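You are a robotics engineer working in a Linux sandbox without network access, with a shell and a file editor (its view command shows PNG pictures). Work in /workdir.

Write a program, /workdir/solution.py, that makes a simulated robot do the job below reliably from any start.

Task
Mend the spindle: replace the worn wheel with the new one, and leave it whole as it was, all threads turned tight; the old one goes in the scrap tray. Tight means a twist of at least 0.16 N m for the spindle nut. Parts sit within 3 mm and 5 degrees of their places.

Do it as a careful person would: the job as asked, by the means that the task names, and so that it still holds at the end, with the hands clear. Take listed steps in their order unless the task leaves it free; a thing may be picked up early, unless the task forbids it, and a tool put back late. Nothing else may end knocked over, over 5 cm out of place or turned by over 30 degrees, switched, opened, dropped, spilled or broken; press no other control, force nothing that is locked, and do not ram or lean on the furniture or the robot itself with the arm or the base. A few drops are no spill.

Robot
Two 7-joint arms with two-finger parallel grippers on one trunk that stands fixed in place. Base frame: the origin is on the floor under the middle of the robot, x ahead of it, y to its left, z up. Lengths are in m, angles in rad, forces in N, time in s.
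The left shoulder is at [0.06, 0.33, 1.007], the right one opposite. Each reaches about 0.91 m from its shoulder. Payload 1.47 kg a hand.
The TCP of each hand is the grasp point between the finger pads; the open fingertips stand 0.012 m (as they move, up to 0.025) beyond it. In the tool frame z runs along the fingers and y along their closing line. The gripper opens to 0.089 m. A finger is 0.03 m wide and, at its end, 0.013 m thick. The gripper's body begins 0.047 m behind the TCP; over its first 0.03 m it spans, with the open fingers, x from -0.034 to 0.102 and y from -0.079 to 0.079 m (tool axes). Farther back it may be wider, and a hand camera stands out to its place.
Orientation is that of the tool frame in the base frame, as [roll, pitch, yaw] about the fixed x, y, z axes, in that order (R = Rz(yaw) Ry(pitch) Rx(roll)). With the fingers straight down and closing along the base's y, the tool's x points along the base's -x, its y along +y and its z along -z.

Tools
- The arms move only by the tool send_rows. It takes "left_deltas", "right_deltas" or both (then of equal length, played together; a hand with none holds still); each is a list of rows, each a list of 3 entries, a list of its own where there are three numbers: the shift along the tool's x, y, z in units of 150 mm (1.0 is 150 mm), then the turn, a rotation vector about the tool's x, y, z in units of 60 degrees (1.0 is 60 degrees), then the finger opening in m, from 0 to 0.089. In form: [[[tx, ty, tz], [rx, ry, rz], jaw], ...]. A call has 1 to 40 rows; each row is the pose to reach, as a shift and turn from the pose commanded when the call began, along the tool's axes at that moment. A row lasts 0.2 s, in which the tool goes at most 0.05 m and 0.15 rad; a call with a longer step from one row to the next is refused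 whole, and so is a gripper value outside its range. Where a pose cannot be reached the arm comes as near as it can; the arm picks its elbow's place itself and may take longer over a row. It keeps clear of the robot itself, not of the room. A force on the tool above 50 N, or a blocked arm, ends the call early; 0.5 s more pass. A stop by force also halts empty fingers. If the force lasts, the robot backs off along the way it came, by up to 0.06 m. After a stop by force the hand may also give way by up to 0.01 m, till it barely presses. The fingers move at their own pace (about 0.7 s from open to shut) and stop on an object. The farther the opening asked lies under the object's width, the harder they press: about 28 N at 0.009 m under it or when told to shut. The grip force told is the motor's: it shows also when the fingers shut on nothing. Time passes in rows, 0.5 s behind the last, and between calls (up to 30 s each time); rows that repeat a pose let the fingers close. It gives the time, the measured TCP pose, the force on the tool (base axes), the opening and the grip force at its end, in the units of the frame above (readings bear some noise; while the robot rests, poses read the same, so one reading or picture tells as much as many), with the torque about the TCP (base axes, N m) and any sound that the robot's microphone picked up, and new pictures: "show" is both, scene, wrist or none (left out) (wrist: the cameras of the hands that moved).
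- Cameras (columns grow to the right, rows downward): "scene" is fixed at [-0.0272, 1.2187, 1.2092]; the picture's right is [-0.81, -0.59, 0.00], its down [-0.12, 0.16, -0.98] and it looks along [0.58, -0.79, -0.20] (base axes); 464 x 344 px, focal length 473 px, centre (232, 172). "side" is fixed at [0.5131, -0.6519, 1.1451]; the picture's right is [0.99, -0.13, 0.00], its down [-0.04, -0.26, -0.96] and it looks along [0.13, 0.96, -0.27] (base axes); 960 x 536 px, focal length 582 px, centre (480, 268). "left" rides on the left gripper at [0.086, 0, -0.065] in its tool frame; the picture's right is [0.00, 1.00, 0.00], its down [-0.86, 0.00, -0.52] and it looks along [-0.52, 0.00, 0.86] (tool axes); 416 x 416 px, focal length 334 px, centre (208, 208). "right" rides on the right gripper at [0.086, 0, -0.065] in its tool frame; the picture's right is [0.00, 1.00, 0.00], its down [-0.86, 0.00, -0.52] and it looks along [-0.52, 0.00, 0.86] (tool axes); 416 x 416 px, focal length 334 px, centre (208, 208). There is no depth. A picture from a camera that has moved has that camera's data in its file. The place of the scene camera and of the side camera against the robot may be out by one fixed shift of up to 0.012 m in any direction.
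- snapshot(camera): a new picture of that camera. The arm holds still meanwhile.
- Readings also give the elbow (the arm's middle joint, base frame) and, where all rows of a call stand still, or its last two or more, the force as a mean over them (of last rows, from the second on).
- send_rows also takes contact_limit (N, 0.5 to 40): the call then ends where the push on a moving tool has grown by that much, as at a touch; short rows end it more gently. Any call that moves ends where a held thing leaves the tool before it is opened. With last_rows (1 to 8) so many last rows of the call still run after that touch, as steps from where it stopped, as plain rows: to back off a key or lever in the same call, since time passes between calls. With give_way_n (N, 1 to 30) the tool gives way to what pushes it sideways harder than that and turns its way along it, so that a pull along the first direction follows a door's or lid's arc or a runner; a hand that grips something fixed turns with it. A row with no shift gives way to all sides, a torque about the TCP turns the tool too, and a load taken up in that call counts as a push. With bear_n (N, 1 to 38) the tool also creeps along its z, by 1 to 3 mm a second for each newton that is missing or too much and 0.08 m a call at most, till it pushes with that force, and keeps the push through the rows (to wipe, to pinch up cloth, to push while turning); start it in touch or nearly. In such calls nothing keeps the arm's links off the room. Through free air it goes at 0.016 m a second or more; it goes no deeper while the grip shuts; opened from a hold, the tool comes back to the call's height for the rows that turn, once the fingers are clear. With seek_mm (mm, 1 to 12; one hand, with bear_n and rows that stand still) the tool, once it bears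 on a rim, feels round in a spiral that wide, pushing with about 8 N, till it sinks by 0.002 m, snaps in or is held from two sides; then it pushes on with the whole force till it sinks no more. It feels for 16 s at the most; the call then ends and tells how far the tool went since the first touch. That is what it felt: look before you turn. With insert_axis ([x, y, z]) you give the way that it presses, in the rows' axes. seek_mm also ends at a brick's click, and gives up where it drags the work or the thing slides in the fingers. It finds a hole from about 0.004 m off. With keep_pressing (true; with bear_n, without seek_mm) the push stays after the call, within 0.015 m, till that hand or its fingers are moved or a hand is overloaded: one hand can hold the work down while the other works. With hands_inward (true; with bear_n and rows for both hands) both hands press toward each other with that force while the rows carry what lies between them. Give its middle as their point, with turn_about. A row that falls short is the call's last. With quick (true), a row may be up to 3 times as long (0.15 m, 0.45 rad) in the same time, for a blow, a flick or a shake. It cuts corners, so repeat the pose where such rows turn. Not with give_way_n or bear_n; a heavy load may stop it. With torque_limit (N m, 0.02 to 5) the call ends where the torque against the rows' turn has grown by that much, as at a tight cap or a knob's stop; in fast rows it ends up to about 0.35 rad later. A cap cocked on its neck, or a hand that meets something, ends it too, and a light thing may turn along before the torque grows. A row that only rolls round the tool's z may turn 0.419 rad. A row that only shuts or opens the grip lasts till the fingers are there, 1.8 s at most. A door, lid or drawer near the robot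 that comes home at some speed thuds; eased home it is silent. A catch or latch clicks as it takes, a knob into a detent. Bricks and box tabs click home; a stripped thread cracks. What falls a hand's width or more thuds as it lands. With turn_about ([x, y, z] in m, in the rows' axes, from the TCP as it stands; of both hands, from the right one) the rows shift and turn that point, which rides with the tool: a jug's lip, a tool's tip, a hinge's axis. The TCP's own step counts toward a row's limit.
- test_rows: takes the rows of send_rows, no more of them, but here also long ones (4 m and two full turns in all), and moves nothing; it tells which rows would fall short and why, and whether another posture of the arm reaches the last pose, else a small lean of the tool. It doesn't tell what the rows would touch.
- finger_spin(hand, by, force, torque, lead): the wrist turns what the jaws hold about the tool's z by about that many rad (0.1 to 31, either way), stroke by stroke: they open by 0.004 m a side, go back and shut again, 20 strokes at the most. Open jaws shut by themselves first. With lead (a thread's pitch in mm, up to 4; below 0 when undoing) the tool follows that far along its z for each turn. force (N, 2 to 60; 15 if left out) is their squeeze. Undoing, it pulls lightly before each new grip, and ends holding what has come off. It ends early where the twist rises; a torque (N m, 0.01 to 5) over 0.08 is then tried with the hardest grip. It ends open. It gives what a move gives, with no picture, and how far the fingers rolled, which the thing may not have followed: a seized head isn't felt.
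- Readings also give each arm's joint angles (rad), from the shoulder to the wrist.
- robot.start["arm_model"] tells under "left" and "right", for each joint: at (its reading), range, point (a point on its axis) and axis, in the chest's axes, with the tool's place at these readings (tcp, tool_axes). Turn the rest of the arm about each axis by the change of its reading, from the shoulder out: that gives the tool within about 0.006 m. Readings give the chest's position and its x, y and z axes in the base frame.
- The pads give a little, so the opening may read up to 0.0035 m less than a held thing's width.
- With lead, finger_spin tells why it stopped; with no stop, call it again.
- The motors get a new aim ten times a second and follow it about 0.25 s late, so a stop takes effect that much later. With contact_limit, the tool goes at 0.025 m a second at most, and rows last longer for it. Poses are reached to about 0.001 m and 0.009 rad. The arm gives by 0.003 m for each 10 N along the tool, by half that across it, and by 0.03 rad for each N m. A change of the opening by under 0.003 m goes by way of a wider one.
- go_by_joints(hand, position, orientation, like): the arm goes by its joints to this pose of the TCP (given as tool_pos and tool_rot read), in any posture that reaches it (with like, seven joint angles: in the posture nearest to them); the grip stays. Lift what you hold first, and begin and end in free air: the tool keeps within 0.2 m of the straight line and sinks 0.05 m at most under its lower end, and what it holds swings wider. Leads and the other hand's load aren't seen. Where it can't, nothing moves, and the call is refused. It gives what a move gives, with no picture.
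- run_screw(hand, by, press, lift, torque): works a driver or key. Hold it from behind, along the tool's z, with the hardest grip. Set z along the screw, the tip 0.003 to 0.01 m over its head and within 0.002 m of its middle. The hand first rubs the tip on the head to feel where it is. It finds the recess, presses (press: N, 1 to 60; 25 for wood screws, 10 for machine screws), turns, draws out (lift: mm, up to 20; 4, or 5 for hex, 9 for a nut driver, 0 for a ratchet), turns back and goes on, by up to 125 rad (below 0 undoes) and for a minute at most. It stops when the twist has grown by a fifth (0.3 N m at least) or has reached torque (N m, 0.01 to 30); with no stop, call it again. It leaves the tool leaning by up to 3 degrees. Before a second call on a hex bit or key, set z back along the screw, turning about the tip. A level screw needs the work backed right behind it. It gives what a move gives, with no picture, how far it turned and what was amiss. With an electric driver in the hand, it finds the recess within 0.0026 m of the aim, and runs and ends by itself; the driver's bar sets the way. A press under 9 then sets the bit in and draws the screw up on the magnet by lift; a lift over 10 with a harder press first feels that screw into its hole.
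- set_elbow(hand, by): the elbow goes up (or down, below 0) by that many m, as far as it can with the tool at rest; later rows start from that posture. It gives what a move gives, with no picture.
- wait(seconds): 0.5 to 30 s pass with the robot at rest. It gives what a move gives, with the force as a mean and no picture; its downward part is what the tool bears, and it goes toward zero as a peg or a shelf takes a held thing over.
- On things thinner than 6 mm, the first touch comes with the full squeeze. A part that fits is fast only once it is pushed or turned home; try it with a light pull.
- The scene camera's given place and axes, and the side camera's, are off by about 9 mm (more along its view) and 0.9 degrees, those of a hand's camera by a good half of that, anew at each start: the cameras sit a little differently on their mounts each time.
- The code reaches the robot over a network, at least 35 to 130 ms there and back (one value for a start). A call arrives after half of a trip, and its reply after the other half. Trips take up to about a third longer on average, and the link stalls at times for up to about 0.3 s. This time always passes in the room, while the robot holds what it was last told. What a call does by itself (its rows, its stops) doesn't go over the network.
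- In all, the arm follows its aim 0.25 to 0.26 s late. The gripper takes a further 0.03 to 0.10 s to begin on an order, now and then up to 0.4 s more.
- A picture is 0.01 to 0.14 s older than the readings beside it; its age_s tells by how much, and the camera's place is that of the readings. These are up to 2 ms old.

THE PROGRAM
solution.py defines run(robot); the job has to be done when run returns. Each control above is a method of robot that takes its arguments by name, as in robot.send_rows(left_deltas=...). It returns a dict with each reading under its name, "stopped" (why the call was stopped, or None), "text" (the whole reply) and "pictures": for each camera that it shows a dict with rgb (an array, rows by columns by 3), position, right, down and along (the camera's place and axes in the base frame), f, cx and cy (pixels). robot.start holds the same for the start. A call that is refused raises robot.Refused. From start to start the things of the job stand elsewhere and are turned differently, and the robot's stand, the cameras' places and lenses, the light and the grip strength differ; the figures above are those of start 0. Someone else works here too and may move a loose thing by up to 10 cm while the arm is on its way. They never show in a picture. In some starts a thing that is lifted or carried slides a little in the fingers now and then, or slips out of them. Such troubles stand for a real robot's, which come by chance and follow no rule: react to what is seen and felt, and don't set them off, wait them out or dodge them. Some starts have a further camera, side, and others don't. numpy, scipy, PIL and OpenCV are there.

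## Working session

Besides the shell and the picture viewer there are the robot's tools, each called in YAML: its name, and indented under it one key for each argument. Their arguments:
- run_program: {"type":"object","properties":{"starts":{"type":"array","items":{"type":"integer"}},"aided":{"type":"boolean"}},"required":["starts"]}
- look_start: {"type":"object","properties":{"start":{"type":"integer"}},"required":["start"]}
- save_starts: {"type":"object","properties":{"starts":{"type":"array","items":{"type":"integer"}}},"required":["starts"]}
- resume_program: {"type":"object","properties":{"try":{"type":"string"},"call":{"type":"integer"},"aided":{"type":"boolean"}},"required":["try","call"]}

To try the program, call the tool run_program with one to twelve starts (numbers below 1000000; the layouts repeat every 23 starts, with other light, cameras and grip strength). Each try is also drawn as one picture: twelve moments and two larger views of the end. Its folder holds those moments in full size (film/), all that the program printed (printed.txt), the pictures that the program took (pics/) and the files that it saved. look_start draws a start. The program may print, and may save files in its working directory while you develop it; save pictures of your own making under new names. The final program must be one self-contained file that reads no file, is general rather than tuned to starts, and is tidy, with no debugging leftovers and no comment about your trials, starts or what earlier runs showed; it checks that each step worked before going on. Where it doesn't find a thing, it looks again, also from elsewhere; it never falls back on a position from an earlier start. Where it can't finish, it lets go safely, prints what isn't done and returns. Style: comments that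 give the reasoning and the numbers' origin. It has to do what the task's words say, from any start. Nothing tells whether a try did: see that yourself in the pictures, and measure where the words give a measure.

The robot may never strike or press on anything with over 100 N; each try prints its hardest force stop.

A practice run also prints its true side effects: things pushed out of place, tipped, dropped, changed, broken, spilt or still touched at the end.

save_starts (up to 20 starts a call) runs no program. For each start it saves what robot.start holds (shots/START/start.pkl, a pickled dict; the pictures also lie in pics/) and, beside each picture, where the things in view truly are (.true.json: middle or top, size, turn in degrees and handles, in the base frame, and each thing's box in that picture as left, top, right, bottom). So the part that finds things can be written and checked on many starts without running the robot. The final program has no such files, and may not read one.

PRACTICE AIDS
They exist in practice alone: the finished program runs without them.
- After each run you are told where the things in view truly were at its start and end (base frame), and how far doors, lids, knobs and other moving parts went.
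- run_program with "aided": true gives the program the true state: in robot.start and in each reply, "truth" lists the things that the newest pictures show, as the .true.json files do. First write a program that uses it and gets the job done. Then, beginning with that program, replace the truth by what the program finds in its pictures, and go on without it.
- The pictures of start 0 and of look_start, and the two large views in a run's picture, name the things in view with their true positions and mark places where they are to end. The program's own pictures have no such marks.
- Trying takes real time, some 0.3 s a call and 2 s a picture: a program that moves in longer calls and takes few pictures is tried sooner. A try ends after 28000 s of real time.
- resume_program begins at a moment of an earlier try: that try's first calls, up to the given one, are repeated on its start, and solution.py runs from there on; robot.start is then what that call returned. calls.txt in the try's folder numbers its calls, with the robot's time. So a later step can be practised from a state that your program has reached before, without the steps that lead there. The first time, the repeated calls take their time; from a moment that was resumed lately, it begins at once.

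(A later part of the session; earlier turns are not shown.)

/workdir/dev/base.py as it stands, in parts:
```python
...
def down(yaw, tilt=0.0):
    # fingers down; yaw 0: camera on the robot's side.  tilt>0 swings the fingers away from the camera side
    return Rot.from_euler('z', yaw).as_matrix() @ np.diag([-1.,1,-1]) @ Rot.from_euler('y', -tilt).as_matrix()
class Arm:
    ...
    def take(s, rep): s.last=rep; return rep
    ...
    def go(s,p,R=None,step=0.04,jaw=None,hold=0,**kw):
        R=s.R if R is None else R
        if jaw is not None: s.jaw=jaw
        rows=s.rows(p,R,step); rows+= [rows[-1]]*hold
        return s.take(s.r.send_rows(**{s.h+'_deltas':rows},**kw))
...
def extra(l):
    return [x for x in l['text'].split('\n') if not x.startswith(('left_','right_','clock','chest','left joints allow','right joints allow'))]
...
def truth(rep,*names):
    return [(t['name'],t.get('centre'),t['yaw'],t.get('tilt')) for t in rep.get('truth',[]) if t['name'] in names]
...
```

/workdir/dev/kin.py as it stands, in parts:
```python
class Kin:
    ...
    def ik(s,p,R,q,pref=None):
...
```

View /workdir/v/a.png

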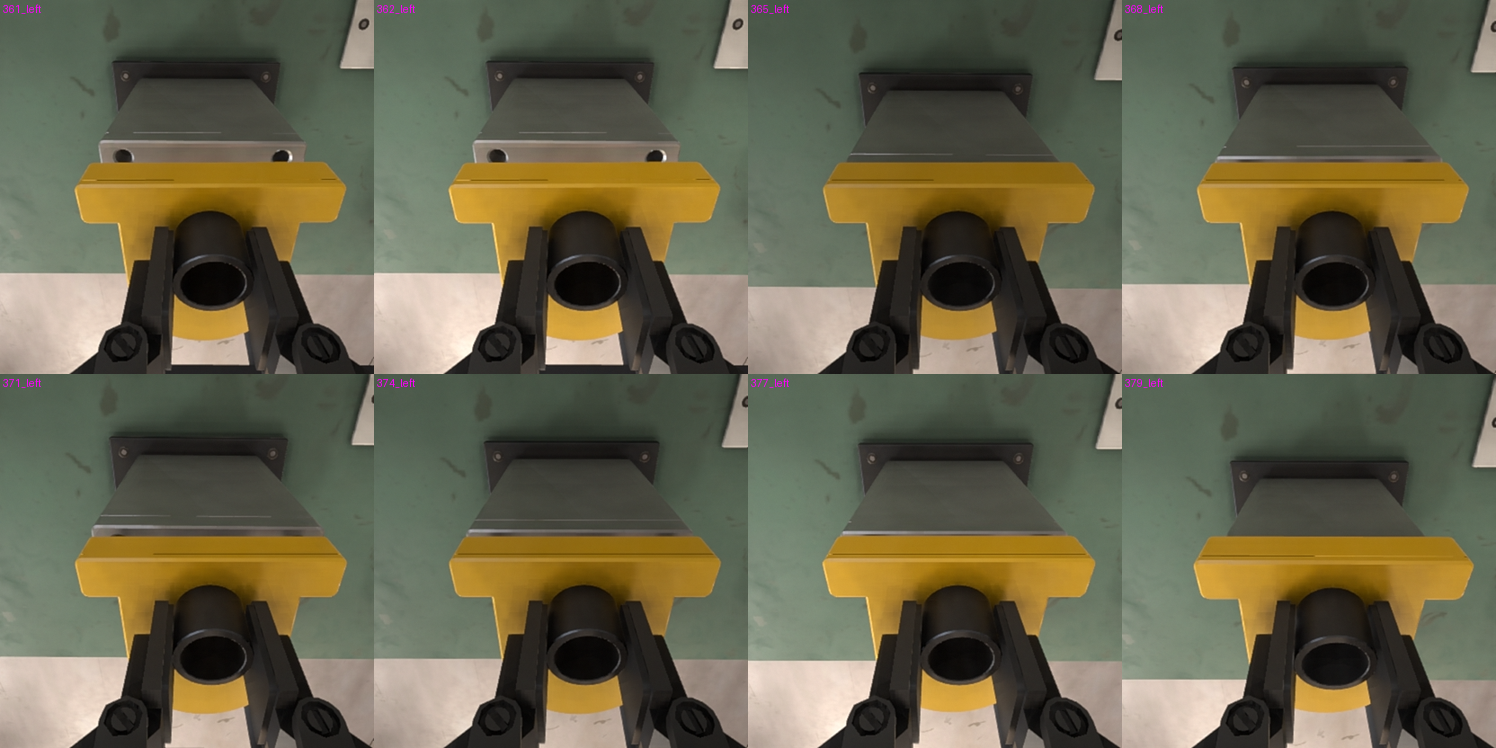

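```bash
cd /workdir; cat > dev/vis.py <<'EOF'
import numpy as np, cv2, math, json, glob
from PIL import Image
from scipy.optimize import least_squares
from scipy.spatial.transform import Rotation as Rot
np.set_printoptions(precision=4,suppress=True,linewidth=160)
def loadpic(f):
    c=json.load(open(f[:-4]+'.json')); c['rgb']=np.array(Image.open(f).convert('RGB')); return c
def pose(p=(0,0,0),w=(0,0,0)):
    T=np.eye(4); T[:3,:3]=Rot.from_rotvec(w).as_matrix(); T[:3,3]=p; return T
def ap(T,X): return np.asarray(X)@T[:3,:3].T+T[:3,3]
class View:
    def __init__(s,pic):
        s.rgb=pic['rgb'].astype(np.float32); s.f=pic['f']; s.c=np.array([pic['cx'],pic['cy']])-0.5
        s.nom=np.eye(4); s.nom[:3,:3]=Rot.from_matrix(np.array([pic['right'],pic['down'],pic['along']]).T).as_matrix(); s.nom[:3,3]=pic['position']
        s.cal=np.zeros(8)
    def project(s,X,cal=None):
        cal=s.cal if cal is None else cal
        T=s.nom@pose(cal[:3],cal[3:6]); q=(X-T[:3,3])@T[:3,:3]
        u=q[:,:2]/np.maximum(q[:,2:],0.01)
        return u*s.f*(1+cal[6])*(1+cal[7]*np.minimum(1,(u*u).sum(1,keepdims=True)))+s.c
def ring(r,z,x=0,y=0,n=48):
    a=np.arange(n)*2*np.pi/n; return np.c_[x+r*np.cos(a),y+r*np.sin(a),np.full(n,z)]
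def rbox(x0,x1,y0,y1,z0,z1,b=0.0):
    P=[]
    for z,i in ((z0,b),(z0+b,0),(z1-b,0),(z1,b)):
        for x,sx in ((x0,1),(x1,-1)):
            for y,sy in ((y0,1),(y1,-1)): P+=[(x+sx*(i+b),y+sy*i,z),(x+sx*i,y+sy*(i+b),z)]
    return np.array(P)
def mask_of(v,bodies,grow=0):
    m=np.zeros(v.rgb.shape[:2],np.uint8)
    for B in bodies: cv2.fillConvexPoly(m,np.round(cv2.convexHull(v.project(B).astype(np.float32))*16).astype(np.int32),1,shift=4)
    return cv2.dilate(m,np.ones((2*grow+1,)*2,np.uint8)) if grow else m
def look(img,uv):
    return cv2.remap(img,uv[...,0].astype(np.float32),uv[...,1].astype(np.float32),cv2.INTER_LINEAR,borderMode=cv2.BORDER_REPLICATE)
def outline(v,bodies,hide=(),sp=3):
    """returns per sample: index a, index b, fraction, normal"""
    m=mask_of(v,bodies); h=mask_of(v,hide,3); out=[];off=0
    for B in bodies:
        uv=v.project(B); I=cv2.convexHull(uv.astype(np.float32),returnPoints=False)[:,0]; c=uv[I].mean(0)
        for i,j in zip(I,np.roll(I,-1)):
            d=uv[j]-uv[i];L=np.linalg.norm(d)
            if L<0.7: continue
            n=np.array([d[1],-d[0]])/L; n*=np.sign(n@(uv[i]-c)); k=max(1,round(L/sp))
            for t in (np.arange(k)+.5)/k: out.append((off+i,off+j,t,*n))
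        off+=len(B)
    out=np.array(out); X=np.vstack(bodies); uv=v.project(pts(X,out))
    o=np.round(uv+2.5*out[:,3:]).astype(int); p=np.round(uv).astype(int); H,W=m.shape
    ok=(o>3).all(1)&(o<[W-4,H-4]).all(1)&(p>3).all(1)&(p<[W-4,H-4]).all(1); out,o,p=out[ok],o[ok],p[ok]
    return out[(m[o[:,1],o[:,0]]==0)&(h[p[:,1],p[:,0]]==0)]
def pts(X,o): return X[o[:,0].astype(int)]*(1-o[:,2:3])+X[o[:,1].astype(int)]*o[:,2:3]
def find_edges(img,uv,n,r):
    t=np.arange(-r-2,r+2.01,0.5); tg=np.c_[-n[:,1],n[:,0]]
    P=sum(look(img,uv[:,None]+t[None,:,None]*n[:,None]+k*tg[:,None]) for k in (-1,0,1))/3
    g=P[:,:-4]-P[:,4:]; t=t[2:-2]
    if g.ndim==3: g=np.linalg.norm(g,axis=2)
    i=1+np.argmax((g*(1-0.4*(t/(r+1))**2))[:,1:-1],1); k=np.arange(len(i)); a,b,c=g[k,i-1],g[k,i],g[k,i+1]
    s=t[i]+0.5*np.clip((a-c)/(2*np.minimum(a-2*b+c,-1e-6)),-1,1)
    return uv+s[:,None]*n,b
def yellow(v): return (v.rgb[...,0]+v.rgb[...,1])/2-v.rgb[...,2]
def draw(v,uv,found=None,sc=2):
    im=cv2.resize(v.rgb.astype(np.uint8),None,fx=sc,fy=sc,interpolation=cv2.INTER_CUBIC)
    for p in uv: cv2.circle(im,tuple(np.round((p+.5)*sc-.5).astype(int).tolist()),1,(255,0,255),-1)
    if found is not None:
        for p in found: cv2.circle(im,tuple(np.round((p+.5)*sc-.5).astype(int).tolist()),0,(0,255,255),-1)
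    return im
def save(ims,f,cols=3):
    h=max(i.shape[0] for i in ims);w=max(i.shape[1] for i in ims)
    S=np.zeros((h*((len(ims)+cols-1)//cols),w*min(cols,len(ims)),3),np.uint8)
    for k,i in enumerate(ims): S[k//cols*h:k//cols*h+i.shape[0],k%cols*w:k%cols*w+i.shape[1]]=i
    Image.fromarray(S).save(f)
EOF
cat > dev/fit_hood.py <<'EOF'
import sys; sys.path.insert(0,'dev')
from vis import *
F=['runs/003_start0/pics/%03d_left.png'%i for i in (8,9,10,11,13,14,15)]+['runs/004_start0/pics/%03d_left.png'%i for i in (2,3,5,6,9)]
V=[View(loadpic(f)) for f in F]
O=np.array([0.705,0.25,0.74])
names='R cx zb zt x0 x1 hy zk px pr pz bx0 bx1 by bz'.split()
d0=np.array([0.0355,0,0.167,0.172,0.0455,0.0615,0.05,0.152,0.033,0.014,0.196,-0.056,0.074,0.072,0.006])
def model(d):
    R,cx,zb,zt,x0,x1,hy,zk,px,pr,pz,bx0,bx1,by,bz=d;b=0.0007
    a=np.linspace(np.pi/2,1.5*np.pi,33)
    plate=np.vstack([np.r_[np.c_[cx+(R-i)*np.cos(a),(R-i)*np.sin(a),np.full(33,z)],[[x0+0.005,R-i,z],[x0+0.005,i-R,z]]] for z,i in ((zb,b),(zb+b,0),(zt-b,0),(zt,b))])
    block=rbox(x0,x1,-hy,hy,zk,zt,b)
    port=np.vstack([ring(pr,zt,px),ring(pr,pz-b,px),ring(pr-b,pz,px)])
    base=rbox(bx0,bx1,-by,by,0,bz,b)
    return [plate+O,block+O],[port+O],[base+O]
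col=rbox(0.044,0.063,-0.051,0.051,0.0,0.152)+O; motor=rbox(-0.037,0.037,-0.037,0.037,0.0,0.07)+O; stack=np.vstack([ring(0.031,0.07),ring(0.031,0.14)])+O
cal=np.array([-0.0065,0.0015,0.0034,0.0092,-0.0062,-0.0098,0,0]);d=d0.copy()
def maps(v):
    r=v.rgb; return yellow(v),-r.max(2),-(r[...,1]-r[...,0])*2
free=np.array([1,1,1,1,1,1,int(sys.argv[1]),int(sys.argv[1])])
for rad in (14,10,6,4,3,2,2):
    obs=[]
    for v in V:
        v.cal=cal; M=model(d)
        for k,hide in enumerate((M[1],[],M[0]+M[1]+[col,motor,stack])):
            o=outline(v,M[k],hide)
            if len(o)==0: continue
            f,s=find_edges(maps(v)[k],v.project(pts(np.vstack(M[k]),o)),o[:,3:],rad); ok=s>(25,25,12)[k]
            obs.append((v,k,o[ok],f[ok]))
    def res(x):
        M=[np.vstack(m) for m in model(x[8:])]
        return np.concatenate([((v.project(pts(M[k],o),x[:8]*free)-f)*o[:,3:]).sum(1) for v,k,o,f in obs]+[(x[8:]-d0)/0.003,x[:8]*10,[(x[8+10]-0.196)*1e5]])
    s=least_squares(res,np.r_[cal,d],loss='cauchy',f_scale=rad/5,x_scale=0.001); cal=s.x[:8]*free;d=s.x[8:]
print('cal',cal,'mad',np.median(abs(s.fun)),dict(zip(names,np.round(d*1000,2).tolist())))
i=0
for v,k,o,f in obs: print(F[V.index(v)][-12:-9],k,len(o),np.round(np.median(abs(s.fun[i:i+len(o)])),2) if len(o) else '',end=' | '); i+=len(o)
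ims=[]
for v in (V[1],V[5],V[7],V[10]):
    v.cal=cal;M=[np.vstack(m) for m in model(d)]
    ims.append(draw(v,np.vstack([v.project(pts(M[k],o)) for w,k,o,f in obs if w is v])))
save(ims,'v/a.png',2)
EOF
python3 dev/fit_hood.py 1; echo; python3 dev/fit_hood.py 0
```

```text
cal [-0.0095  0.0002  0.0005 -0.002  -0.0001 -0.0049 -0.0068 -0.0018] mad 0.48593211103758727 {'R': 36.01, 'cx': 0.31, 'zb': 166.18, 'zt': 171.53, 'x0': 44.87, 'x1': 61.0, 'hy': 49.93, 'zk': 148.93, 'px': 36.14, 'pr': 13.76, 'pz': 196.0, 'bx0': -60.37, 'bx1': 74.7, 'by': 75.02, 'bz': 7.68}
008 0 98 1.48 | 008 1 63 1.35 | 008 2 111 0.7 | 009 0 162 1.19 | 009 1 61 0.97 | 009 2 140 0.44 | 010 0 221 0.44 | 010 1 70 0.47 | 010 2 87 0.2 | 011 0 149 2.98 | 011 1 50 2.6 | 011 2 13 1.07 | 013 0 131 0.27 | 013 1 92 0.3 | 013 2 20 0.19 | 014 0 106 0.31 | 014 1 70 0.36 | 014 2 135 0.22 | 015 0 49 0.73 | 015 1 0  | 015 2 149 0.46 | 002 0 215 0.45 | 002 1 64 0.39 | 002 2 82 0.48 | 003 0 215 2.05 | 003 1 42 2.55 | 003 2 35 2.31 | 005 0 214 0.37 | 005 1 66 0.31 | 005 2 81 0.36 | 006 0 185 0.36 | 006 1 66 0.31 | 006 2 118 0.37 | 009 0 240 1.64 | 009 1 61 2.5 | 009 2 30 0.89 | 
cal [-0.0096  0.0003 -0.0006 -0.0016  0.0001 -0.0047 -0.     -0.    ] mad 0.48480331643926633 {'R': 36.03, 'cx': 0.32, 'zb': 166.15, 'zt': 171.44, 'x0': 44.83, 'x1': 61.01, 'hy': 49.88, 'zk': 148.98, 'px': 36.13, 'pr': 13.74, 'pz': 196.0, 'bx0': -60.17, 'bx1': 74.94, 'by': 74.77, 'bz': 7.84}
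008 0 99 1.39 | 008 1 64 1.01 | 008 2 111 0.59 | 009 0 162 1.16 | 009 1 61 0.96 | 009 2 139 0.38 | 010 0 221 0.39 | 010 1 70 0.55 | 010 2 91 0.19 | 011 0 146 2.99 | 011 1 49 2.6 | 011 2 14 1.09 | 013 0 130 0.22 | 013 1 92 0.32 | 013 2 20 0.35 | 014 0 107 0.28 | 014 1 70 0.44 | 014 2 135 0.35 | 015 0 49 0.61 | 015 1 0  | 015 2 145 0.55 | 002 0 214 0.46 | 002 1 64 0.38 | 002 2 81 0.6 | 003 0 214 2.02 | 003 1 45 2.64 | 003 2 36 2.2 | 005 0 214 0.39 | 005 1 66 0.29 | 005 2 85 0.25 | 006 0 185 0.35 | 006 1 66 0.3 | 006 2 118 0.36 | 009 0 239 1.72 | 009 1 62 2.5 | 009 2 32 0.93 | 
```

View /workdir/v/a.png

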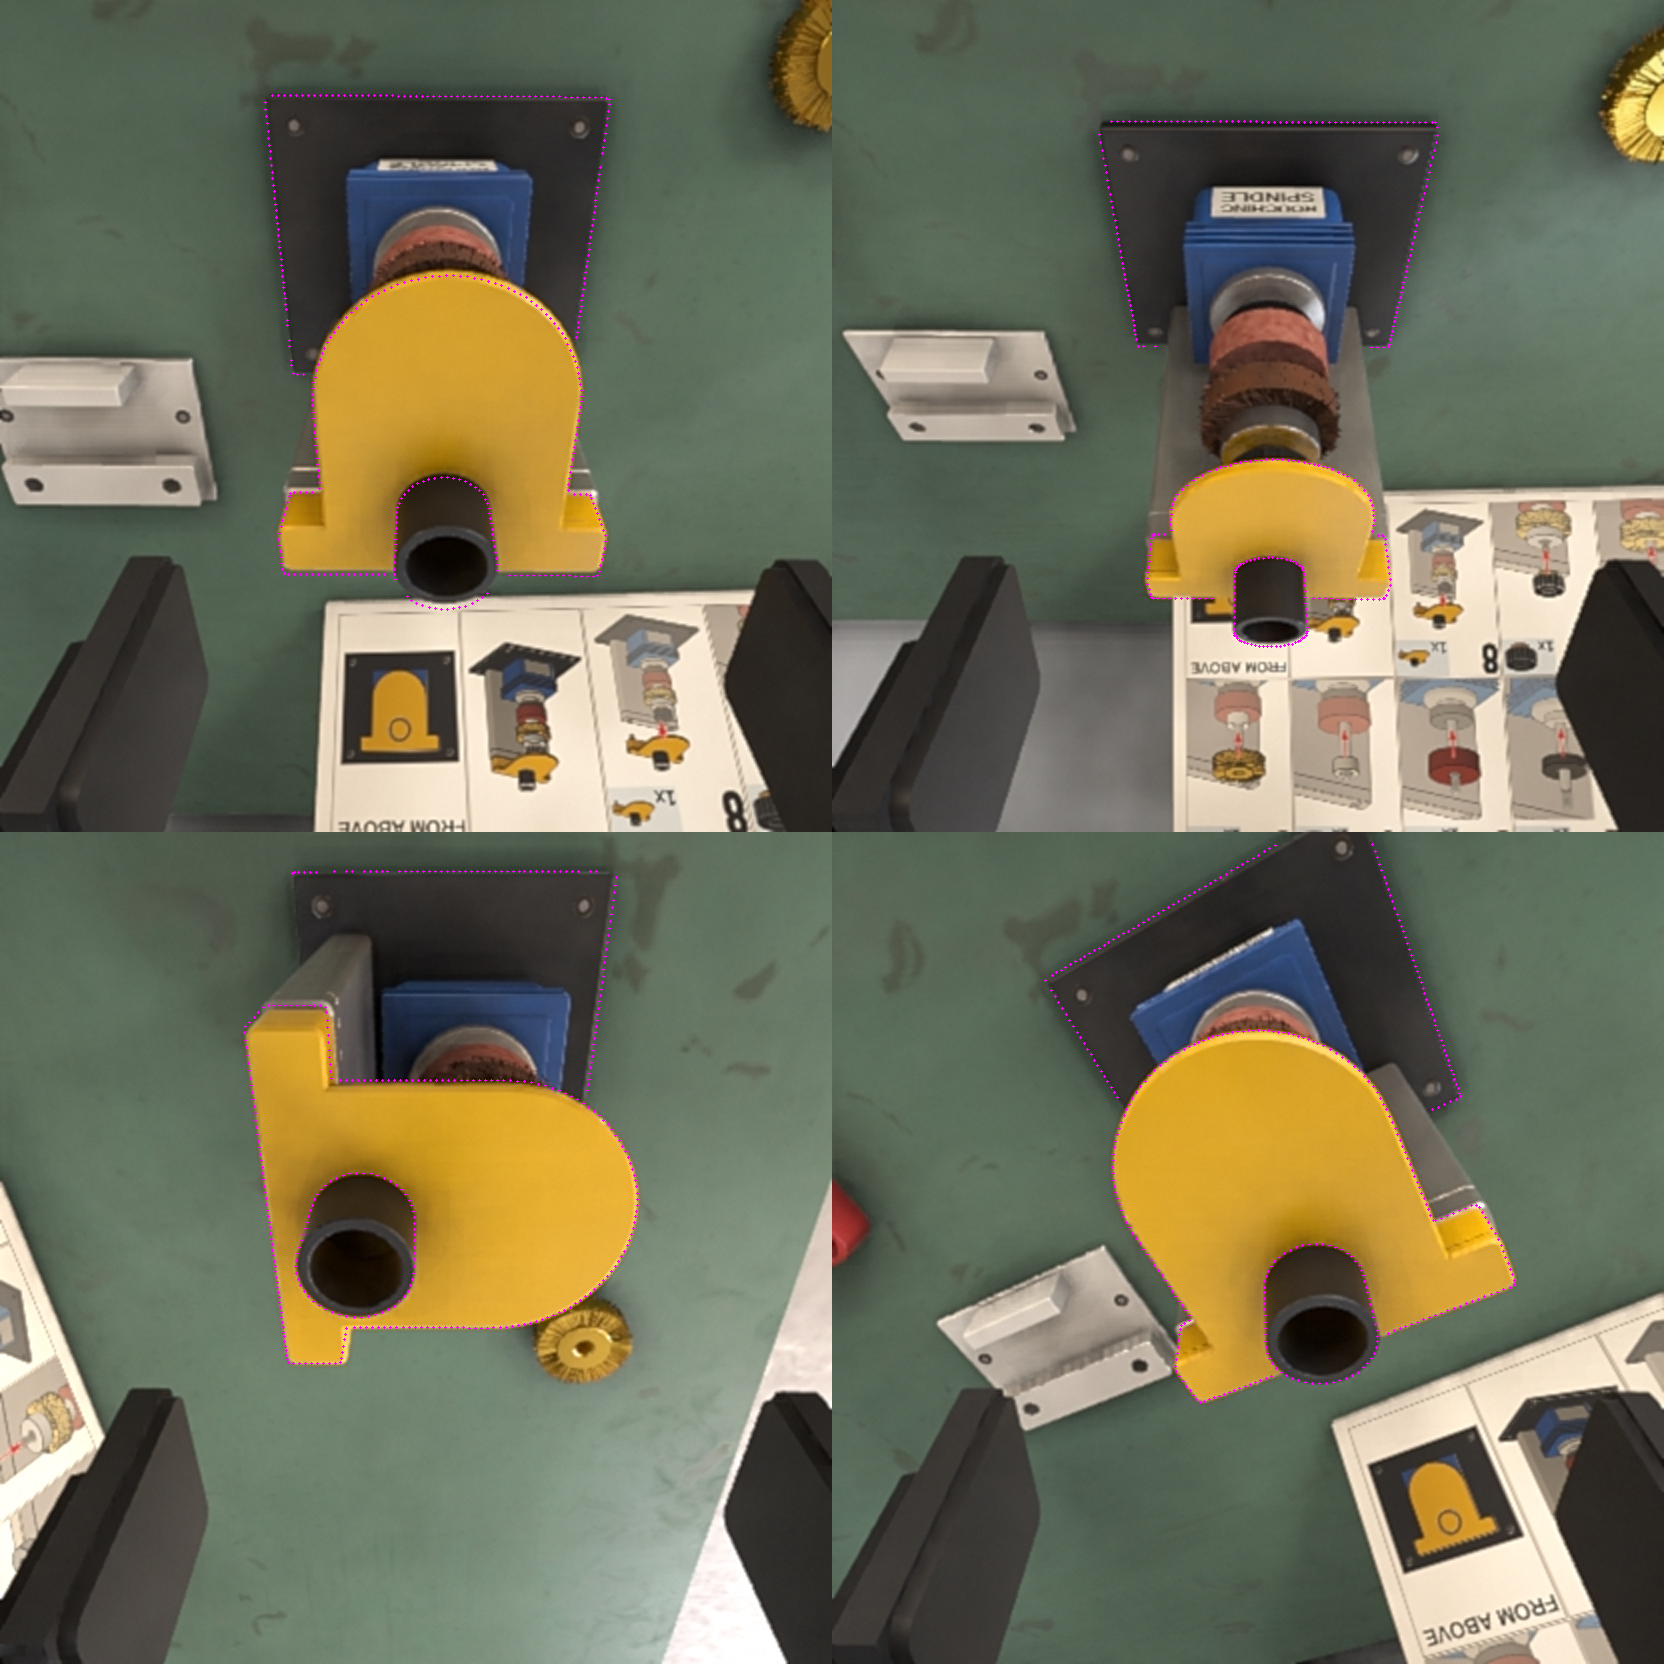

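```bash
cd /workdir; cat > dev/e7.py <<'EOF'
def run(robot):
    a=Arm(robot,'left'); k=Kin(robot.start['arm_model']['left'])
    p=np.array([0.62,0.25,1.08]); R=down(math.pi*0.2)
    q,e=k.ik(p,R,[0,0.8,0,1.8,0,1,-1.5])
    a.take(robot.go_by_joints(hand='left',position=list(p),orientation=list(Rot.from_matrix(R).as_euler('xyz')),like=list(q)))
    log=[]
    for yaw in (30,90,135,180,225,270,330):
        for z,x,tilt in ((0.98,0.72,0),(1.06,0.68,0),(1.0,0.70,0.3),(1.03,0.66,0.0)):
            R=Rot.from_euler('y',-tilt).as_matrix()@down(math.radians(yaw))
            a.go((x,0.25,z),R,hold=1); r=robot.wait(seconds=0.5); a.take(r)
            pic=robot.snapshot(camera='left')['pictures']['left']
            log.append((dict(pic),a.p,a.R,a.last['left_joint angles']))
    pickle.dump(log,open('views.pkl','wb'))
EOF
cat dev/base.py dev/kin.py dev/e7.py > solution.py
```

```text
(no output)
```

run_program:
  starts: [0,3]
  aided: true

```text
start 0: the program ran to its end; ended at 78 s after 85 calls; force stops 0; side effects: none; picture: runs/009_start0/film.png
truly, at the start (base frame, m): backing flange middle [0.705, 0.25, 0.82], turned -90.0 degrees; sanding drum middle [0.705, 0.25, 0.834], turned -90.0 degrees; spacer middle [0.705, 0.25, 0.849], turned -90.0 degrees; new wheel middle [0.629, 0.422, 0.748], turned 120.0 degrees; clamp flange middle [0.705, 0.25, 0.876], turned -90.0 degrees; spindle nut middle [0.705, 0.25, 0.892], turned -90.0 degrees; dust hood middle [0.718, 0.25, 0.909], turned -90.0 degrees; worn wheel middle [0.705, 0.25, 0.863], turned -90.0 degrees; scrap top [0.645, -0.05, 0.744], turned -90.0 degrees
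truly, at the end (base frame, m): backing flange middle [0.705, 0.25, 0.82], turned -90.0 degrees; sanding drum middle [0.705, 0.25, 0.834], turned -90.0 degrees; spacer middle [0.705, 0.25, 0.849], turned -90.0 degrees; new wheel middle [0.629, 0.422, 0.748], turned 120.0 degrees; clamp flange middle [0.705, 0.25, 0.876], turned -90.0 degrees; spindle nut middle [0.705, 0.25, 0.892], turned -90.0 degrees; dust hood middle [0.718, 0.25, 0.909], turned -90.0 degrees; worn wheel middle [0.705, 0.25, 0.863], turned -90.0 degrees; scrap top [0.645, -0.05, 0.744], turned -90.0 degrees; scrap tray middle [0.645, -0.05, 0.755], turned -90.0 degrees

start 3: the program ran to its end; ended at 77 s after 85 calls; force stops 0; side effects: none; picture: runs/009_start3/film.png
truly, at the start (base frame, m): backing flange middle [0.705, 0.25, 0.82], turned -90.0 degrees; sanding drum middle [0.705, 0.25, 0.834], turned -90.0 degrees; spacer middle [0.705, 0.25, 0.849], turned -90.0 degrees; new wheel middle [0.629, 0.395, 0.748], turned 121.0 degrees; clamp flange middle [0.705, 0.25, 0.876], turned -90.0 degrees; spindle nut middle [0.705, 0.25, 0.892], turned -90.0 degrees; dust hood middle [0.718, 0.25, 0.909], turned -90.0 degrees; worn wheel middle [0.705, 0.25, 0.863], turned -90.0 degrees; scrap top [0.645, -0.05, 0.744], turned -90.0 degrees
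truly, at the end (base frame, m): backing flange middle [0.705, 0.25, 0.82], turned -90.0 degrees; sanding drum middle [0.705, 0.25, 0.834], turned -90.0 degrees; spacer middle [0.705, 0.25, 0.849], turned -90.0 degrees; new wheel middle [0.629, 0.395, 0.748], turned 121.0 degrees; clamp flange middle [0.705, 0.25, 0.876], turned -90.0 degrees; spindle nut middle [0.705, 0.25, 0.892], turned -90.0 degrees; dust hood middle [0.718, 0.25, 0.909], turned -90.0 degrees; worn wheel middle [0.705, 0.25, 0.863], turned -90.0 degrees; scrap top [0.645, -0.05, 0.744], turned -90.0 degrees; leaflet middle [0.991, 0.321, 0.873], turned -103.0 degrees; scrap tray middle [0.645, -0.05, 0.755], turned -90.0 degrees
```

```bash
cd /workdir; sed -e "s#^F=.*#import pickle; L=pickle.load(open(sys.argv[2]+'/views.pkl','rb')); F=['%03d_left.png'%i for i in range(len(L))]#" -e "s#^V=.*#V=[View(l[0]) for l in L]#" -e "s/0.0355,0,0.167,0.172,0.0455,0.0615,0.05,0.152,0.033,0.014,0.196,-0.056,0.074,0.072,0.006/0.036,0,0.167,0.172,0.045,0.061,0.05,0.150,0.036,0.014,0.196,-0.06,0.075,0.075,0.008/" -e "s/^cal=np.array(.*);d=/cal=np.zeros(8);d=/" -e "s/(14,10,6,4,3,2,2)/(30,24,18,14,10,6,4,3,2,2)/" dev/fit_hood.py > dev/fit_hood2.py
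cat >> dev/fit_hood2.py <<'EOF'
print()
M=[np.vstack(m) for m in model(d)]
for i,v in enumerate(V):
    ob=[x for x in obs if x[0] is v]
    r=least_squares(lambda x:np.concatenate([((v.project(pts(M[k],o)+x,cal)-f)*o[:,3:]).sum(1) for _,k,o,f in ob]),np.zeros(3),loss='cauchy',f_scale=0.4,x_scale=0.001)
    print(i,np.round(r.x*1000,2),np.round(np.median(abs(r.fun)),2),end=' | ' if i%4<3 else '\n')
EOF
for s in 0 3; do python3 dev/fit_hood2.py 1 runs/009_start$s | sed 2d; python3 dev/fit_hood2.py 0 runs/009_start$s | head -1; done
```

```text
cal [-0.008  -0.0001 -0.0005 -0.0046 -0.0032 -0.0004  0.0059 -0.0147] mad 0.9077897352653983 {'R': 35.79, 'cx': 0.05, 'zb': 166.39, 'zt': 171.49, 'x0': 43.64, 'x1': 60.94, 'hy': 49.49, 'zk': 151.41, 'px': 36.28, 'pr': 13.67, 'pz': 196.0, 'bx0': -59.42, 'bx1': 74.09, 'by': 74.11, 'bz': 10.15}
0 [-0.65  0.28 -1.21] 0.33 | 1 [ 0.93  0.01 -0.55] 0.23 | 2 [-0.28  0.95  1.11] 0.28 | 3 [ 1.89  0.17 -0.18] 0.36
4 [-0.97  0.56 -1.16] 0.25 | 5 [-0.89  1.16  0.09] 0.24 | 6 [-0.24  1.39  0.17] 0.23 | 7 [-0.34  0.34  0.43] 0.19
8 [-0.41  1.2  -0.66] 0.29 | 9 [ 1.09 -0.1  -0.47] 0.24 | 10 [0.36 0.99 0.94] 0.24 | 11 [-0.05 -0.98 -0.  ] 0.23
12 [0.32 0.7  0.51] 0.3 | 13 [0.9  1.09 0.48] 0.29 | 14 [-0.06 -0.18  0.27] 0.26 | 15 [0.5  0.4  1.37] 0.28
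16 [-0.22 -0.1   0.26] 0.22 | 17 [0.71 0.24 1.54] 0.19 | 18 [ 0.59  1.05 -0.29] 0.22 | 19 [-0.52  0.64  0.99] 0.22
20 [ 0.71  0.14 -0.46] 0.37 | 21 [-0.42  0.87  0.06] 0.2 | 22 [-0.    0.31 -0.65] 0.27 | 23 [0.2  1.77 0.14] 0.19
24 [ 0.15 -0.19  0.29] 0.33 | 25 [ 0.84  1.52 -0.19] 0.29 | 26 [-0.59  1.33 -1.09] 0.31 | 27 [-0.14 -0.03 -1.3 ] 0.31
cal [-0.008  -0.0001 -0.0003 -0.0047 -0.0034 -0.0002  0.     -0.    ] mad 0.9067658113494151 {'R': 35.9, 'cx': 0.03, 'zb': 166.35, 'zt': 171.41, 'x0': 43.71, 'x1': 61.02, 'hy': 49.61, 'zk': 151.33, 'px': 36.37, 'pr': 13.71, 'pz': 196.0, 'bx0': -59.58, 'bx1': 74.38, 'by': 74.28, 'bz': 10.03}
cal [-0.0024  0.0015 -0.0105 -0.0005 -0.0018 -0.0002  0.0051 -0.0002] mad 0.6545931985029807 {'R': 35.96, 'cx': 1.26, 'zb': 163.11, 'zt': 169.39, 'x0': 44.97, 'x1': 62.64, 'hy': 49.75, 'zk': 149.55, 'px': 37.66, 'pr': 13.87, 'pz': 193.39, 'bx0': -58.84, 'bx1': 75.91, 'by': 75.17, 'bz': 4.29}
0 [-0.52  1.12  0.48] 0.35 | 1 [-0.15  0.51  0.28] 0.31 | 2 [-0.15  1.42  0.32] 0.27 | 3 [-0.21  1.42  0.4 ] 0.2
4 [-0.02  0.55 -0.28] 0.22 | 5 [-0.13 -0.5   0.5 ] 0.18 | 6 [-0.43 -0.18  0.55] 0.19 | 7 [0.03 0.27 0.45] 0.27
8 [-0.02  0.17 -0.27] 0.22 | 9 [-0.24  0.4   0.18] 0.17 | 10 [0.06 0.18 0.26] 0.2 | 11 [ 0.71 -0.39  1.14] 0.15
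12 [-0.62  0.84  0.9 ] 0.25 | 13 [ 1.39  1.2  -0.54] 0.3 | 14 [-0.11  0.68  0.71] 0.33 | 15 [ 1.4   0.31 -0.03] 0.29
16 [0.38 0.17 0.  ] 0.38 | 17 [1.39 0.74 1.39] 0.22 | 18 [0.51 1.05 0.18] 0.24 | 19 [ 0.08 -0.38 -0.06] 0.2
20 [ 0.02  0.74 -0.56] 0.31 | 21 [-0.22 -0.91 -1.1 ] 0.27 | 22 [0.12 0.38 0.52] 0.29 | 23 [-1.69  0.2   0.24] 0.26
24 [0.12 1.23 0.09] 0.39 | 25 [-0.54  1.06 -0.99] 0.21 | 26 [ 0.2  -0.84 -0.74] 0.29 | 27 [-0.28  0.45  0.39] 0.24
cal [-0.0024  0.0015 -0.0095 -0.0009 -0.0018 -0.0002  0.     -0.    ] mad 0.6572617490452699 {'R': 35.96, 'cx': 1.26, 'zb': 163.23, 'zt': 169.43, 'x0': 44.95, 'x1': 62.6, 'hy': 49.72, 'zk': 149.66, 'px': 37.64, 'pr': 13.86, 'pz': 193.42, 'bx0': -58.99, 'bx1': 76.04, 'by': 75.35, 'bz': 4.02}
```

```bash
cd /workdir; cat > dev/e8.py <<'EOF'
def run(robot):
    a=Arm(robot,'left'); k=Kin(robot.start['arm_model']['left'])
    def gbj(p,R,like=None):
        a.take(robot.go_by_joints(hand='left',position=list(p),orientation=list(Rot.from_matrix(R).as_euler('xyz')),like=list(like)))
    p=np.array([0.62,0.25,1.08]); R=down(math.pi*0.2)
    q,e=k.ik(p,R,[0,0.8,0,1.8,0,1,-1.5]); gbj(p,R,q)
    cp,cR=p,R
    log=[]
    def rec():
        a.take(robot.wait(seconds=0.5))
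        pic=robot.snapshot(camera='left')['pictures']['left']
        log.append((dict(pic),a.p,a.R,a.last['left_joint angles'],cp,cR))
    for yaw in (30,90,135,180,225,270,330):
        for z,x,tilt in ((0.98,0.72,0),(1.06,0.68,0),(1.0,0.70,0.3),(1.03,0.66,0.0)):
            R=Rot.from_euler('y',-tilt).as_matrix()@down(math.radians(yaw)); p=np.array((x,0.25,z))
            rows=a.rows(p,R,p0=cp,R0=cR); robot.send_rows(left_deltas=rows); cp,cR=p,R
            rec()
    for i in range(4):
        cp=np.array([0.70+0.003*i,0.25,1.0]); cR=down(math.pi*1.3); gbj(cp,cR,a.last['left_joint angles']); rec()
    for i in range(12):
        p=cp+np.array([(0.0005,0,0),(0,0.0005,0),(0,0,0.0005)][i//4]); robot.send_rows(left_deltas=a.rows(p,cR,p0=cp,R0=cR)); cp=p; rec()
    pickle.dump(log,open('views.pkl','wb'))
EOF
cat dev/base.py dev/kin.py dev/e8.py > solution.py
```

```text
(no output)
```

run_program:
  starts: [0]
  aided: true

```text
start 0: the program ran to its end; ended at 106 s after 133 calls; force stops 0; side effects: none; picture: runs/010_start0/film.png
truly, at the start (base frame, m): backing flange middle [0.705, 0.25, 0.82], turned -90.0 degrees; sanding drum middle [0.705, 0.25, 0.834], turned -90.0 degrees; spacer middle [0.705, 0.25, 0.849], turned -90.0 degrees; new wheel middle [0.629, 0.422, 0.748], turned 120.0 degrees; clamp flange middle [0.705, 0.25, 0.876], turned -90.0 degrees; spindle nut middle [0.705, 0.25, 0.892], turned -90.0 degrees; dust hood middle [0.718, 0.25, 0.909], turned -90.0 degrees; worn wheel middle [0.705, 0.25, 0.863], turned -90.0 degrees; scrap top [0.645, -0.05, 0.744], turned -90.0 degrees
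truly, at the end (base frame, m): backing flange middle [0.705, 0.25, 0.82], turned -90.0 degrees; sanding drum middle [0.705, 0.25, 0.834], turned -90.0 degrees; spacer middle [0.705, 0.25, 0.849], turned -90.0 degrees; new wheel middle [0.629, 0.422, 0.748], turned 120.0 degrees; clamp flange middle [0.705, 0.25, 0.876], turned -90.0 degrees; spindle nut middle [0.705, 0.25, 0.892], turned -90.0 degrees; dust hood middle [0.718, 0.25, 0.909], turned -90.0 degrees; worn wheel middle [0.705, 0.25, 0.863], turned -90.0 degrees; scrap top [0.645, -0.05, 0.744], turned -90.0 degrees; leaflet middle [1.043, 0.396, 0.873], turned -87.0 degrees; scrap tray middle [0.645, -0.05, 0.755], turned -90.0 degrees
```

```bash
cd /workdir; python3 - <<'EOF'
s=open('dev/fit_hood2.py').read()
s=s.replace("V=[View(l[0]) for l in L]","""V=[View(l[0]) for l in L]
def TT(p,R):
    T=np.eye(4);T[:3,:3]=R;T[:3,3]=p;return T
Ms=np.array([np.linalg.inv(TT(l[1],l[2]))@v.nom for l,v in zip(L,V)]); print('mount',Ms.mean(0),Ms.std(0)[:3,3])
E=np.array([np.r_[l[1]-l[4],Rot.from_matrix(l[2]@l[5].T).as_rotvec()] for l in L])*1000
print('read-cmd',E[:28].mean(0),E[:28].std(0),E[28:].mean(0),E[28:].std(0))
for l,v in zip(L,V): v.nom=TT(l[4],l[5])@Ms.mean(0)
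""")
open('dev/fit_hood3.py','w').write(s)
EOF
python3 dev/fit_hood3.py 0 runs/010_start0 | grep -v '^000'
```

```text
mount [[ 0.     -0.8562 -0.5166  0.0866]
 [ 1.      0.0001 -0.0001  0.    ]
 [ 0.0001 -0.5166  0.8562 -0.0643]
 [ 0.      0.      0.      1.    ]] [0.0009 0.0008 0.0008]
read-cmd [-0.1357  0.3393  0.1964 -0.062   0.9345 -0.2632] [0.8402 1.0072 0.9167 1.5464 2.4619 2.254 ] [-0.1062  0.2375 -0.4187  1.7446  0.702   1.523 ] [0.6923 0.4554 0.5294 0.     0.     0.    ]
cal [-0.0092 -0.0016 -0.0016 -0.0081  0.0005 -0.0062 -0.     -0.    ] mad 0.6341306477433128 {'R': 36.61, 'cx': 0.23, 'zb': 164.03, 'zt': 169.9, 'x0': 44.13, 'x1': 62.23, 'hy': 50.63, 'zk': 149.83, 'px': 37.03, 'pr': 14.09, 'pz': 194.17, 'bx0': -60.14, 'bx1': 74.74, 'by': 74.73, 'bz': 6.51}
0 [ 0.96 -0.71  1.87] 0.39 | 1 [ 0.43 -0.23 -0.37] 0.21 | 2 [ 0.27 -0.32 -1.18] 0.19 | 3 [-0.57 -0.43 -0.37] 0.32
4 [-0.04 -0.44  1.2 ] 0.31 | 5 [ 1.65 -1.31 -1.19] 0.22 | 6 [-0.57  0.09 -0.44] 0.26 | 7 [ 0.53  0.48 -1.53] 0.33
8 [-0.69  0.2  -0.43] 0.34 | 9 [ 0.13  1.35 -2.24] 0.18 | 10 [ 0.37 -0.36  1.01] 0.15 | 11 [-0.26  0.33  0.8 ] 0.15
12 [0.43 0.11 0.51] 0.23 | 13 [ 0.12 -0.32 -0.33] 0.2 | 14 [ 0.27 -0.58  0.38] 0.28 | 15 [-0.05  0.45 -0.75] 0.22
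16 [ 0.1   1.11 -0.34] 0.17 | 17 [-0.07 -1.64 -2.34] 0.19 | 18 [ 0.36 -0.51 -1.87] 0.21 | 19 [ 1.59  0.83 -1.88] 0.21
20 [ 0.44 -0.84 -0.69] 0.15 | 21 [ 0.91 -1.99 -0.7 ] 0.25 | 22 [ 0.38  0.3  -0.89] 0.35 | 23 [-0.02  0.1  -0.34] 0.4
24 [-1.16 -0.29 -0.34] 0.3 | 25 [ 0.04  1.28 -1.01] 0.21 | 26 [-0.95  0.25  0.25] 0.26 | 27 [-0.53 -0.41 -0.34] 0.19
28 [ 0.   -0.19 -0.27] 0.14 | 29 [ 0.22  0.26 -0.22] 0.16 | 30 [-0.11  0.43 -0.46] 0.17 | 31 [-0.38  0.05  0.18] 0.17
32 [0.1  0.06 0.2 ] 0.18 | 33 [0.6  0.08 0.2 ] 0.16 | 34 [ 0.28 -0.57  0.15] 0.17 | 35 [ 0.39 -0.26 -0.1 ] 0.16
36 [-0.45 -0.4  -0.13] 0.18 | 37 [-0.4   0.16 -0.04] 0.16 | 38 [ 0.19 -0.21  0.01] 0.17 | 39 [ 0.17  0.27 -0.07] 0.17
40 [0.19 0.25 0.45] 0.16 | 41 [-0.63 -0.4  -0.09] 0.16 | 42 [-0.62 -0.38  0.44] 0.16 | 43 [-0.63 -0.38 -0.03] 0.17
```

```bash
cd /workdir; python3 - <<'EOF'
s=open('dev/fit_hood3.py').read()
s=s.replace("for l,v in zip(L,V): v.nom=TT(l[4],l[5])@Ms.mean(0)","""
MO=Ms.mean(0); MO[:3,3]=(0.086,0,-0.065); MO[:3,:3]=Rot.from_matrix(MO[:3,:3]).as_matrix()
print('ori diff',np.std([Rot.from_matrix(m[:3,:3]@MO[:3,:3].T).as_rotvec() for m in Ms],0)*1000)
wp=np.array(eval(sys.argv[3]),float);wp/=wp.sum();wr=np.array(eval(sys.argv[4]),float);wr/=wr.sum()
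for l,v in zip(L,V):
    C=v.nom@np.linalg.inv(MO)
    v.nom=TT(wp@np.array([l[4],l[1],C[:3,3]]),Rot.from_matrix(np.array([l[5],l[2],C[:3,:3]])).mean(weights=wr).as_matrix())@MO
""").replace("(30,24,18,14,10,6,4,3,2,2)","(14,8,5,4,4)").replace("cal=np.zeros(8);d=","cal=np.array([-0.009,0,0,-0.004,0,-0.003,0,0]);d=")
s=s[:s.index("i=0\nfor v,k")]
open('dev/fit_hood4.py','w').write(s)
EOF
for c in "1,0,0 0,1,0" "0,1,0 0,1,0" "0,0,1 0,0,1" "1,1,1 0,1,0" "1,1,1 1,0,0" "1,1,1 1,1,1" "0,1,1 0,1,1"; do echo $c; python3 dev/fit_hood4.py 0 runs/010_start0 $c | grep '^cal\|^ori' | cut -c1-110; done
```

```text
1,0,0 0,1,0
ori diff [1.0652 1.6935 1.1229]
cal [-0.0091 -0.0019 -0.0005 -0.0061  0.001  -0.0052  0.     -0.    ] mad 0.6454411306139831 {'R': 36.35, 'cx'
0,1,0 0,1,0
ori diff [1.0652 1.6935 1.1229]
cal [-0.0088  0.0003 -0.0001  0.0004  0.     -0.0046 -0.      0.    ] mad 0.5958235875708993 {'R': 36.15, 'cx'
0,0,1 0,0,1
ori diff [1.0652 1.6935 1.1229]
cal [-0.0085  0.0002 -0.0002 -0.002  -0.0015 -0.0028  0.     -0.    ] mad 0.768201337234286 {'R': 36.23, 'cx':
1,1,1 0,1,0
ori diff [1.0652 1.6935 1.1229]
cal [-0.0087 -0.0004  0.0007 -0.0022 -0.0006 -0.0039 -0.      0.    ] mad 0.4551725467046165 {'R': 36.06, 'cx'
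1,1,1 1,0,0
ori diff [1.0652 1.6935 1.1229]
cal [-0.0088 -0.0014 -0.0003 -0.0058 -0.0005 -0.0047  0.     -0.    ] mad 0.4959253792084637 {'R': 36.27, 'cx'
1,1,1 1,1,1
ori diff [1.0652 1.6935 1.1229]
cal [-0.0087 -0.0005  0.0003 -0.0026 -0.0006 -0.004   0.     -0.    ] mad 0.4462015241187987 {'R': 36.14, 'cx'
0,1,1 0,1,1
ori diff [1.0652 1.6935 1.1229]
cal [-0.0086 -0.      0.0008 -0.0001 -0.0009 -0.0033 -0.      0.    ] mad 0.5566831593189149 {'R': 36.18, 'cx'
```

```bash
cd /workdir; cat >> dev/base.py <<'EOF'
class Arm2(Arm):
    def anchor(s,p,R,like=None):
        s.cp,s.cR=np.array(p,float),R
        return s.take(s.r.go_by_joints(hand=s.h,position=list(s.cp),orientation=list(Rot.from_matrix(R).as_euler('xyz')),like=list(s.last[s.h+'_joint angles'] if like is None else like)))
    def go(s,p=None,R=None,step=0.04,jaw=None,hold=0,**kw):
        R=s.cR if R is None else R; p=s.cp if p is None else np.array(p,float)
        if jaw is not None: s.jaw=jaw
        rows=s.rows(p,R,step,p0=s.cp,R0=s.cR); rows+= [rows[-1]]*hold
        s.take(s.r.send_rows(**{s.h+'_deltas':rows},**kw))
        s.cp,s.cR=p,R
        if s.last['stopped'] or 'bear_n' in kw or 'give_way_n' in kw: s.cp=s.p
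        return s.last
    def say(s,t=''):
        l=s.last;h=s.h
        print(t,'|',l.get('clock'),l[h+'_tool_pos'],'F',l[h+'_force'],'w',l[h+'_width'],[x[:200].replace('the force on the tool changed by as much as was asked; the commanded pose now lies on the row\'s line, as far along as the tool got','touch') for x in extra(l)])
EOF
cat > dev/e9.py <<'EOF'
def run(robot):
    a=Arm2(robot,'left'); k=Kin(robot.start['arm_model']['left'])
    def T(*n): print('      ',truth(robot.snapshot(camera='left'),*n))
    D=down(math.pi); H=Rot.from_euler('y',-0.17).as_matrix()@D
    p=np.array([0.62,0.25,1.08]); R=down(math.pi*0.7)
    a.anchor(p,R,k.ik(p,R,[0,0.8,0,1.8,0,1,-1.5])[0])
    G=np.array([0.739,0.25,0.941])
    a.go(G+[0,0,0.04],H,jaw=0.05); a.go(G); a.go(jaw=0.0); a.say('grip')
    for o in [(0,0),(2,0),(-2,2),(0,-3)]:
        a.go(a.cp+[0,0,0.03],step=0.005); a.say('up'); a.anchor(G+[o[0]/1e3,o[1]/1e3,0.025],H); T('dust hood')
        a.go(a.cp-[0,0,0.027],step=0.005,contact_limit=3); a.say('touch %s'%(o,))
        a.go(hold=2,bear_n=12,seek_mm=4,insert_axis=list(H.T@[0,0,-1])); a.say('seek'); T('dust hood')
    a.go(a.cp+[0,0,0.03],step=0.005); a.say('up'); a.anchor(G+[0,0,0.04],H)
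    a.go((0.66,0.10,1.0)); H2=Rot.from_euler('y',-0.29).as_matrix()@H
    a.go((0.66,0.10,0.82),H2); a.go((0.66,0.10,0.77),step=0.005,contact_limit=3); a.say('down'); a.go(jaw=0.05); a.go(a.cp+[0,0,0.05]); T('dust hood')
    a.go((0.66,0.10,1.0),D); 
    for i in range(4):
        a.anchor((0.705,0.25,0.97),D); a.go((0.705,0.25,0.9115+0.0025*i),jaw=0.05)
        a.take(robot.finger_spin(hand='left',by=-12.6,lead=-1.25,torque=0.6)); a.say('spin'); T('spindle nut')
        a.cp,a.cR=a.p,a.R
        if a.last['stopped']: break
        a.go(a.cp+[0,0,0.04])
    a.jaw=0.0
    def tests(name,z0,z1,offs):
        for o in offs:
            a.go((a.cp[0],a.cp[1],z0+0.01),step=0.005); a.anchor((0.705+o[0]/1e3,0.25+o[1]/1e3,z0),D); T(name)
            a.go((a.cp[0],a.cp[1],z1),step=0.005,contact_limit=3); a.say('touch %s'%(o,))
            a.go(hold=2,bear_n=6,seek_mm=4); a.say('seek'); T(name)
        a.go((a.cp[0],a.cp[1],0.97),step=0.005)
    def park(y):
        a.go((0.58,y,0.97),D); a.go((0.58,y,0.79)); a.go((0.58,y,0.755),step=0.005,contact_limit=3); a.go(jaw=0.07); a.go((0.58,y,0.97))
    tests('spindle nut',0.935,0.91,[(0,0),(3,0),(0,3)]); park(0.32)
    a.anchor((0.705,0.25,0.97),D); a.go((0.705,0.25,0.897),jaw=0.06); a.go(jaw=0.0)
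    tests('clamp flange',0.932,0.89,[(0,0),(3,0),(0,3)]); park(0.22)
    a.anchor((0.705,0.25,0.97),D); a.go((0.705,0.25,0.8775),jaw=0.072); a.go(jaw=0.0)
    tests('worn wheel',0.925,0.87,[(0,0),(3,0),(0,3)])
EOF
cat dev/base.py dev/kin.py dev/e9.py > solution.py; cat > dev/last.sh <<'EOF'
ls -d /workdir/runs/* | sort | tail -${1:-1}
EOF
```

```text
(no output)
```

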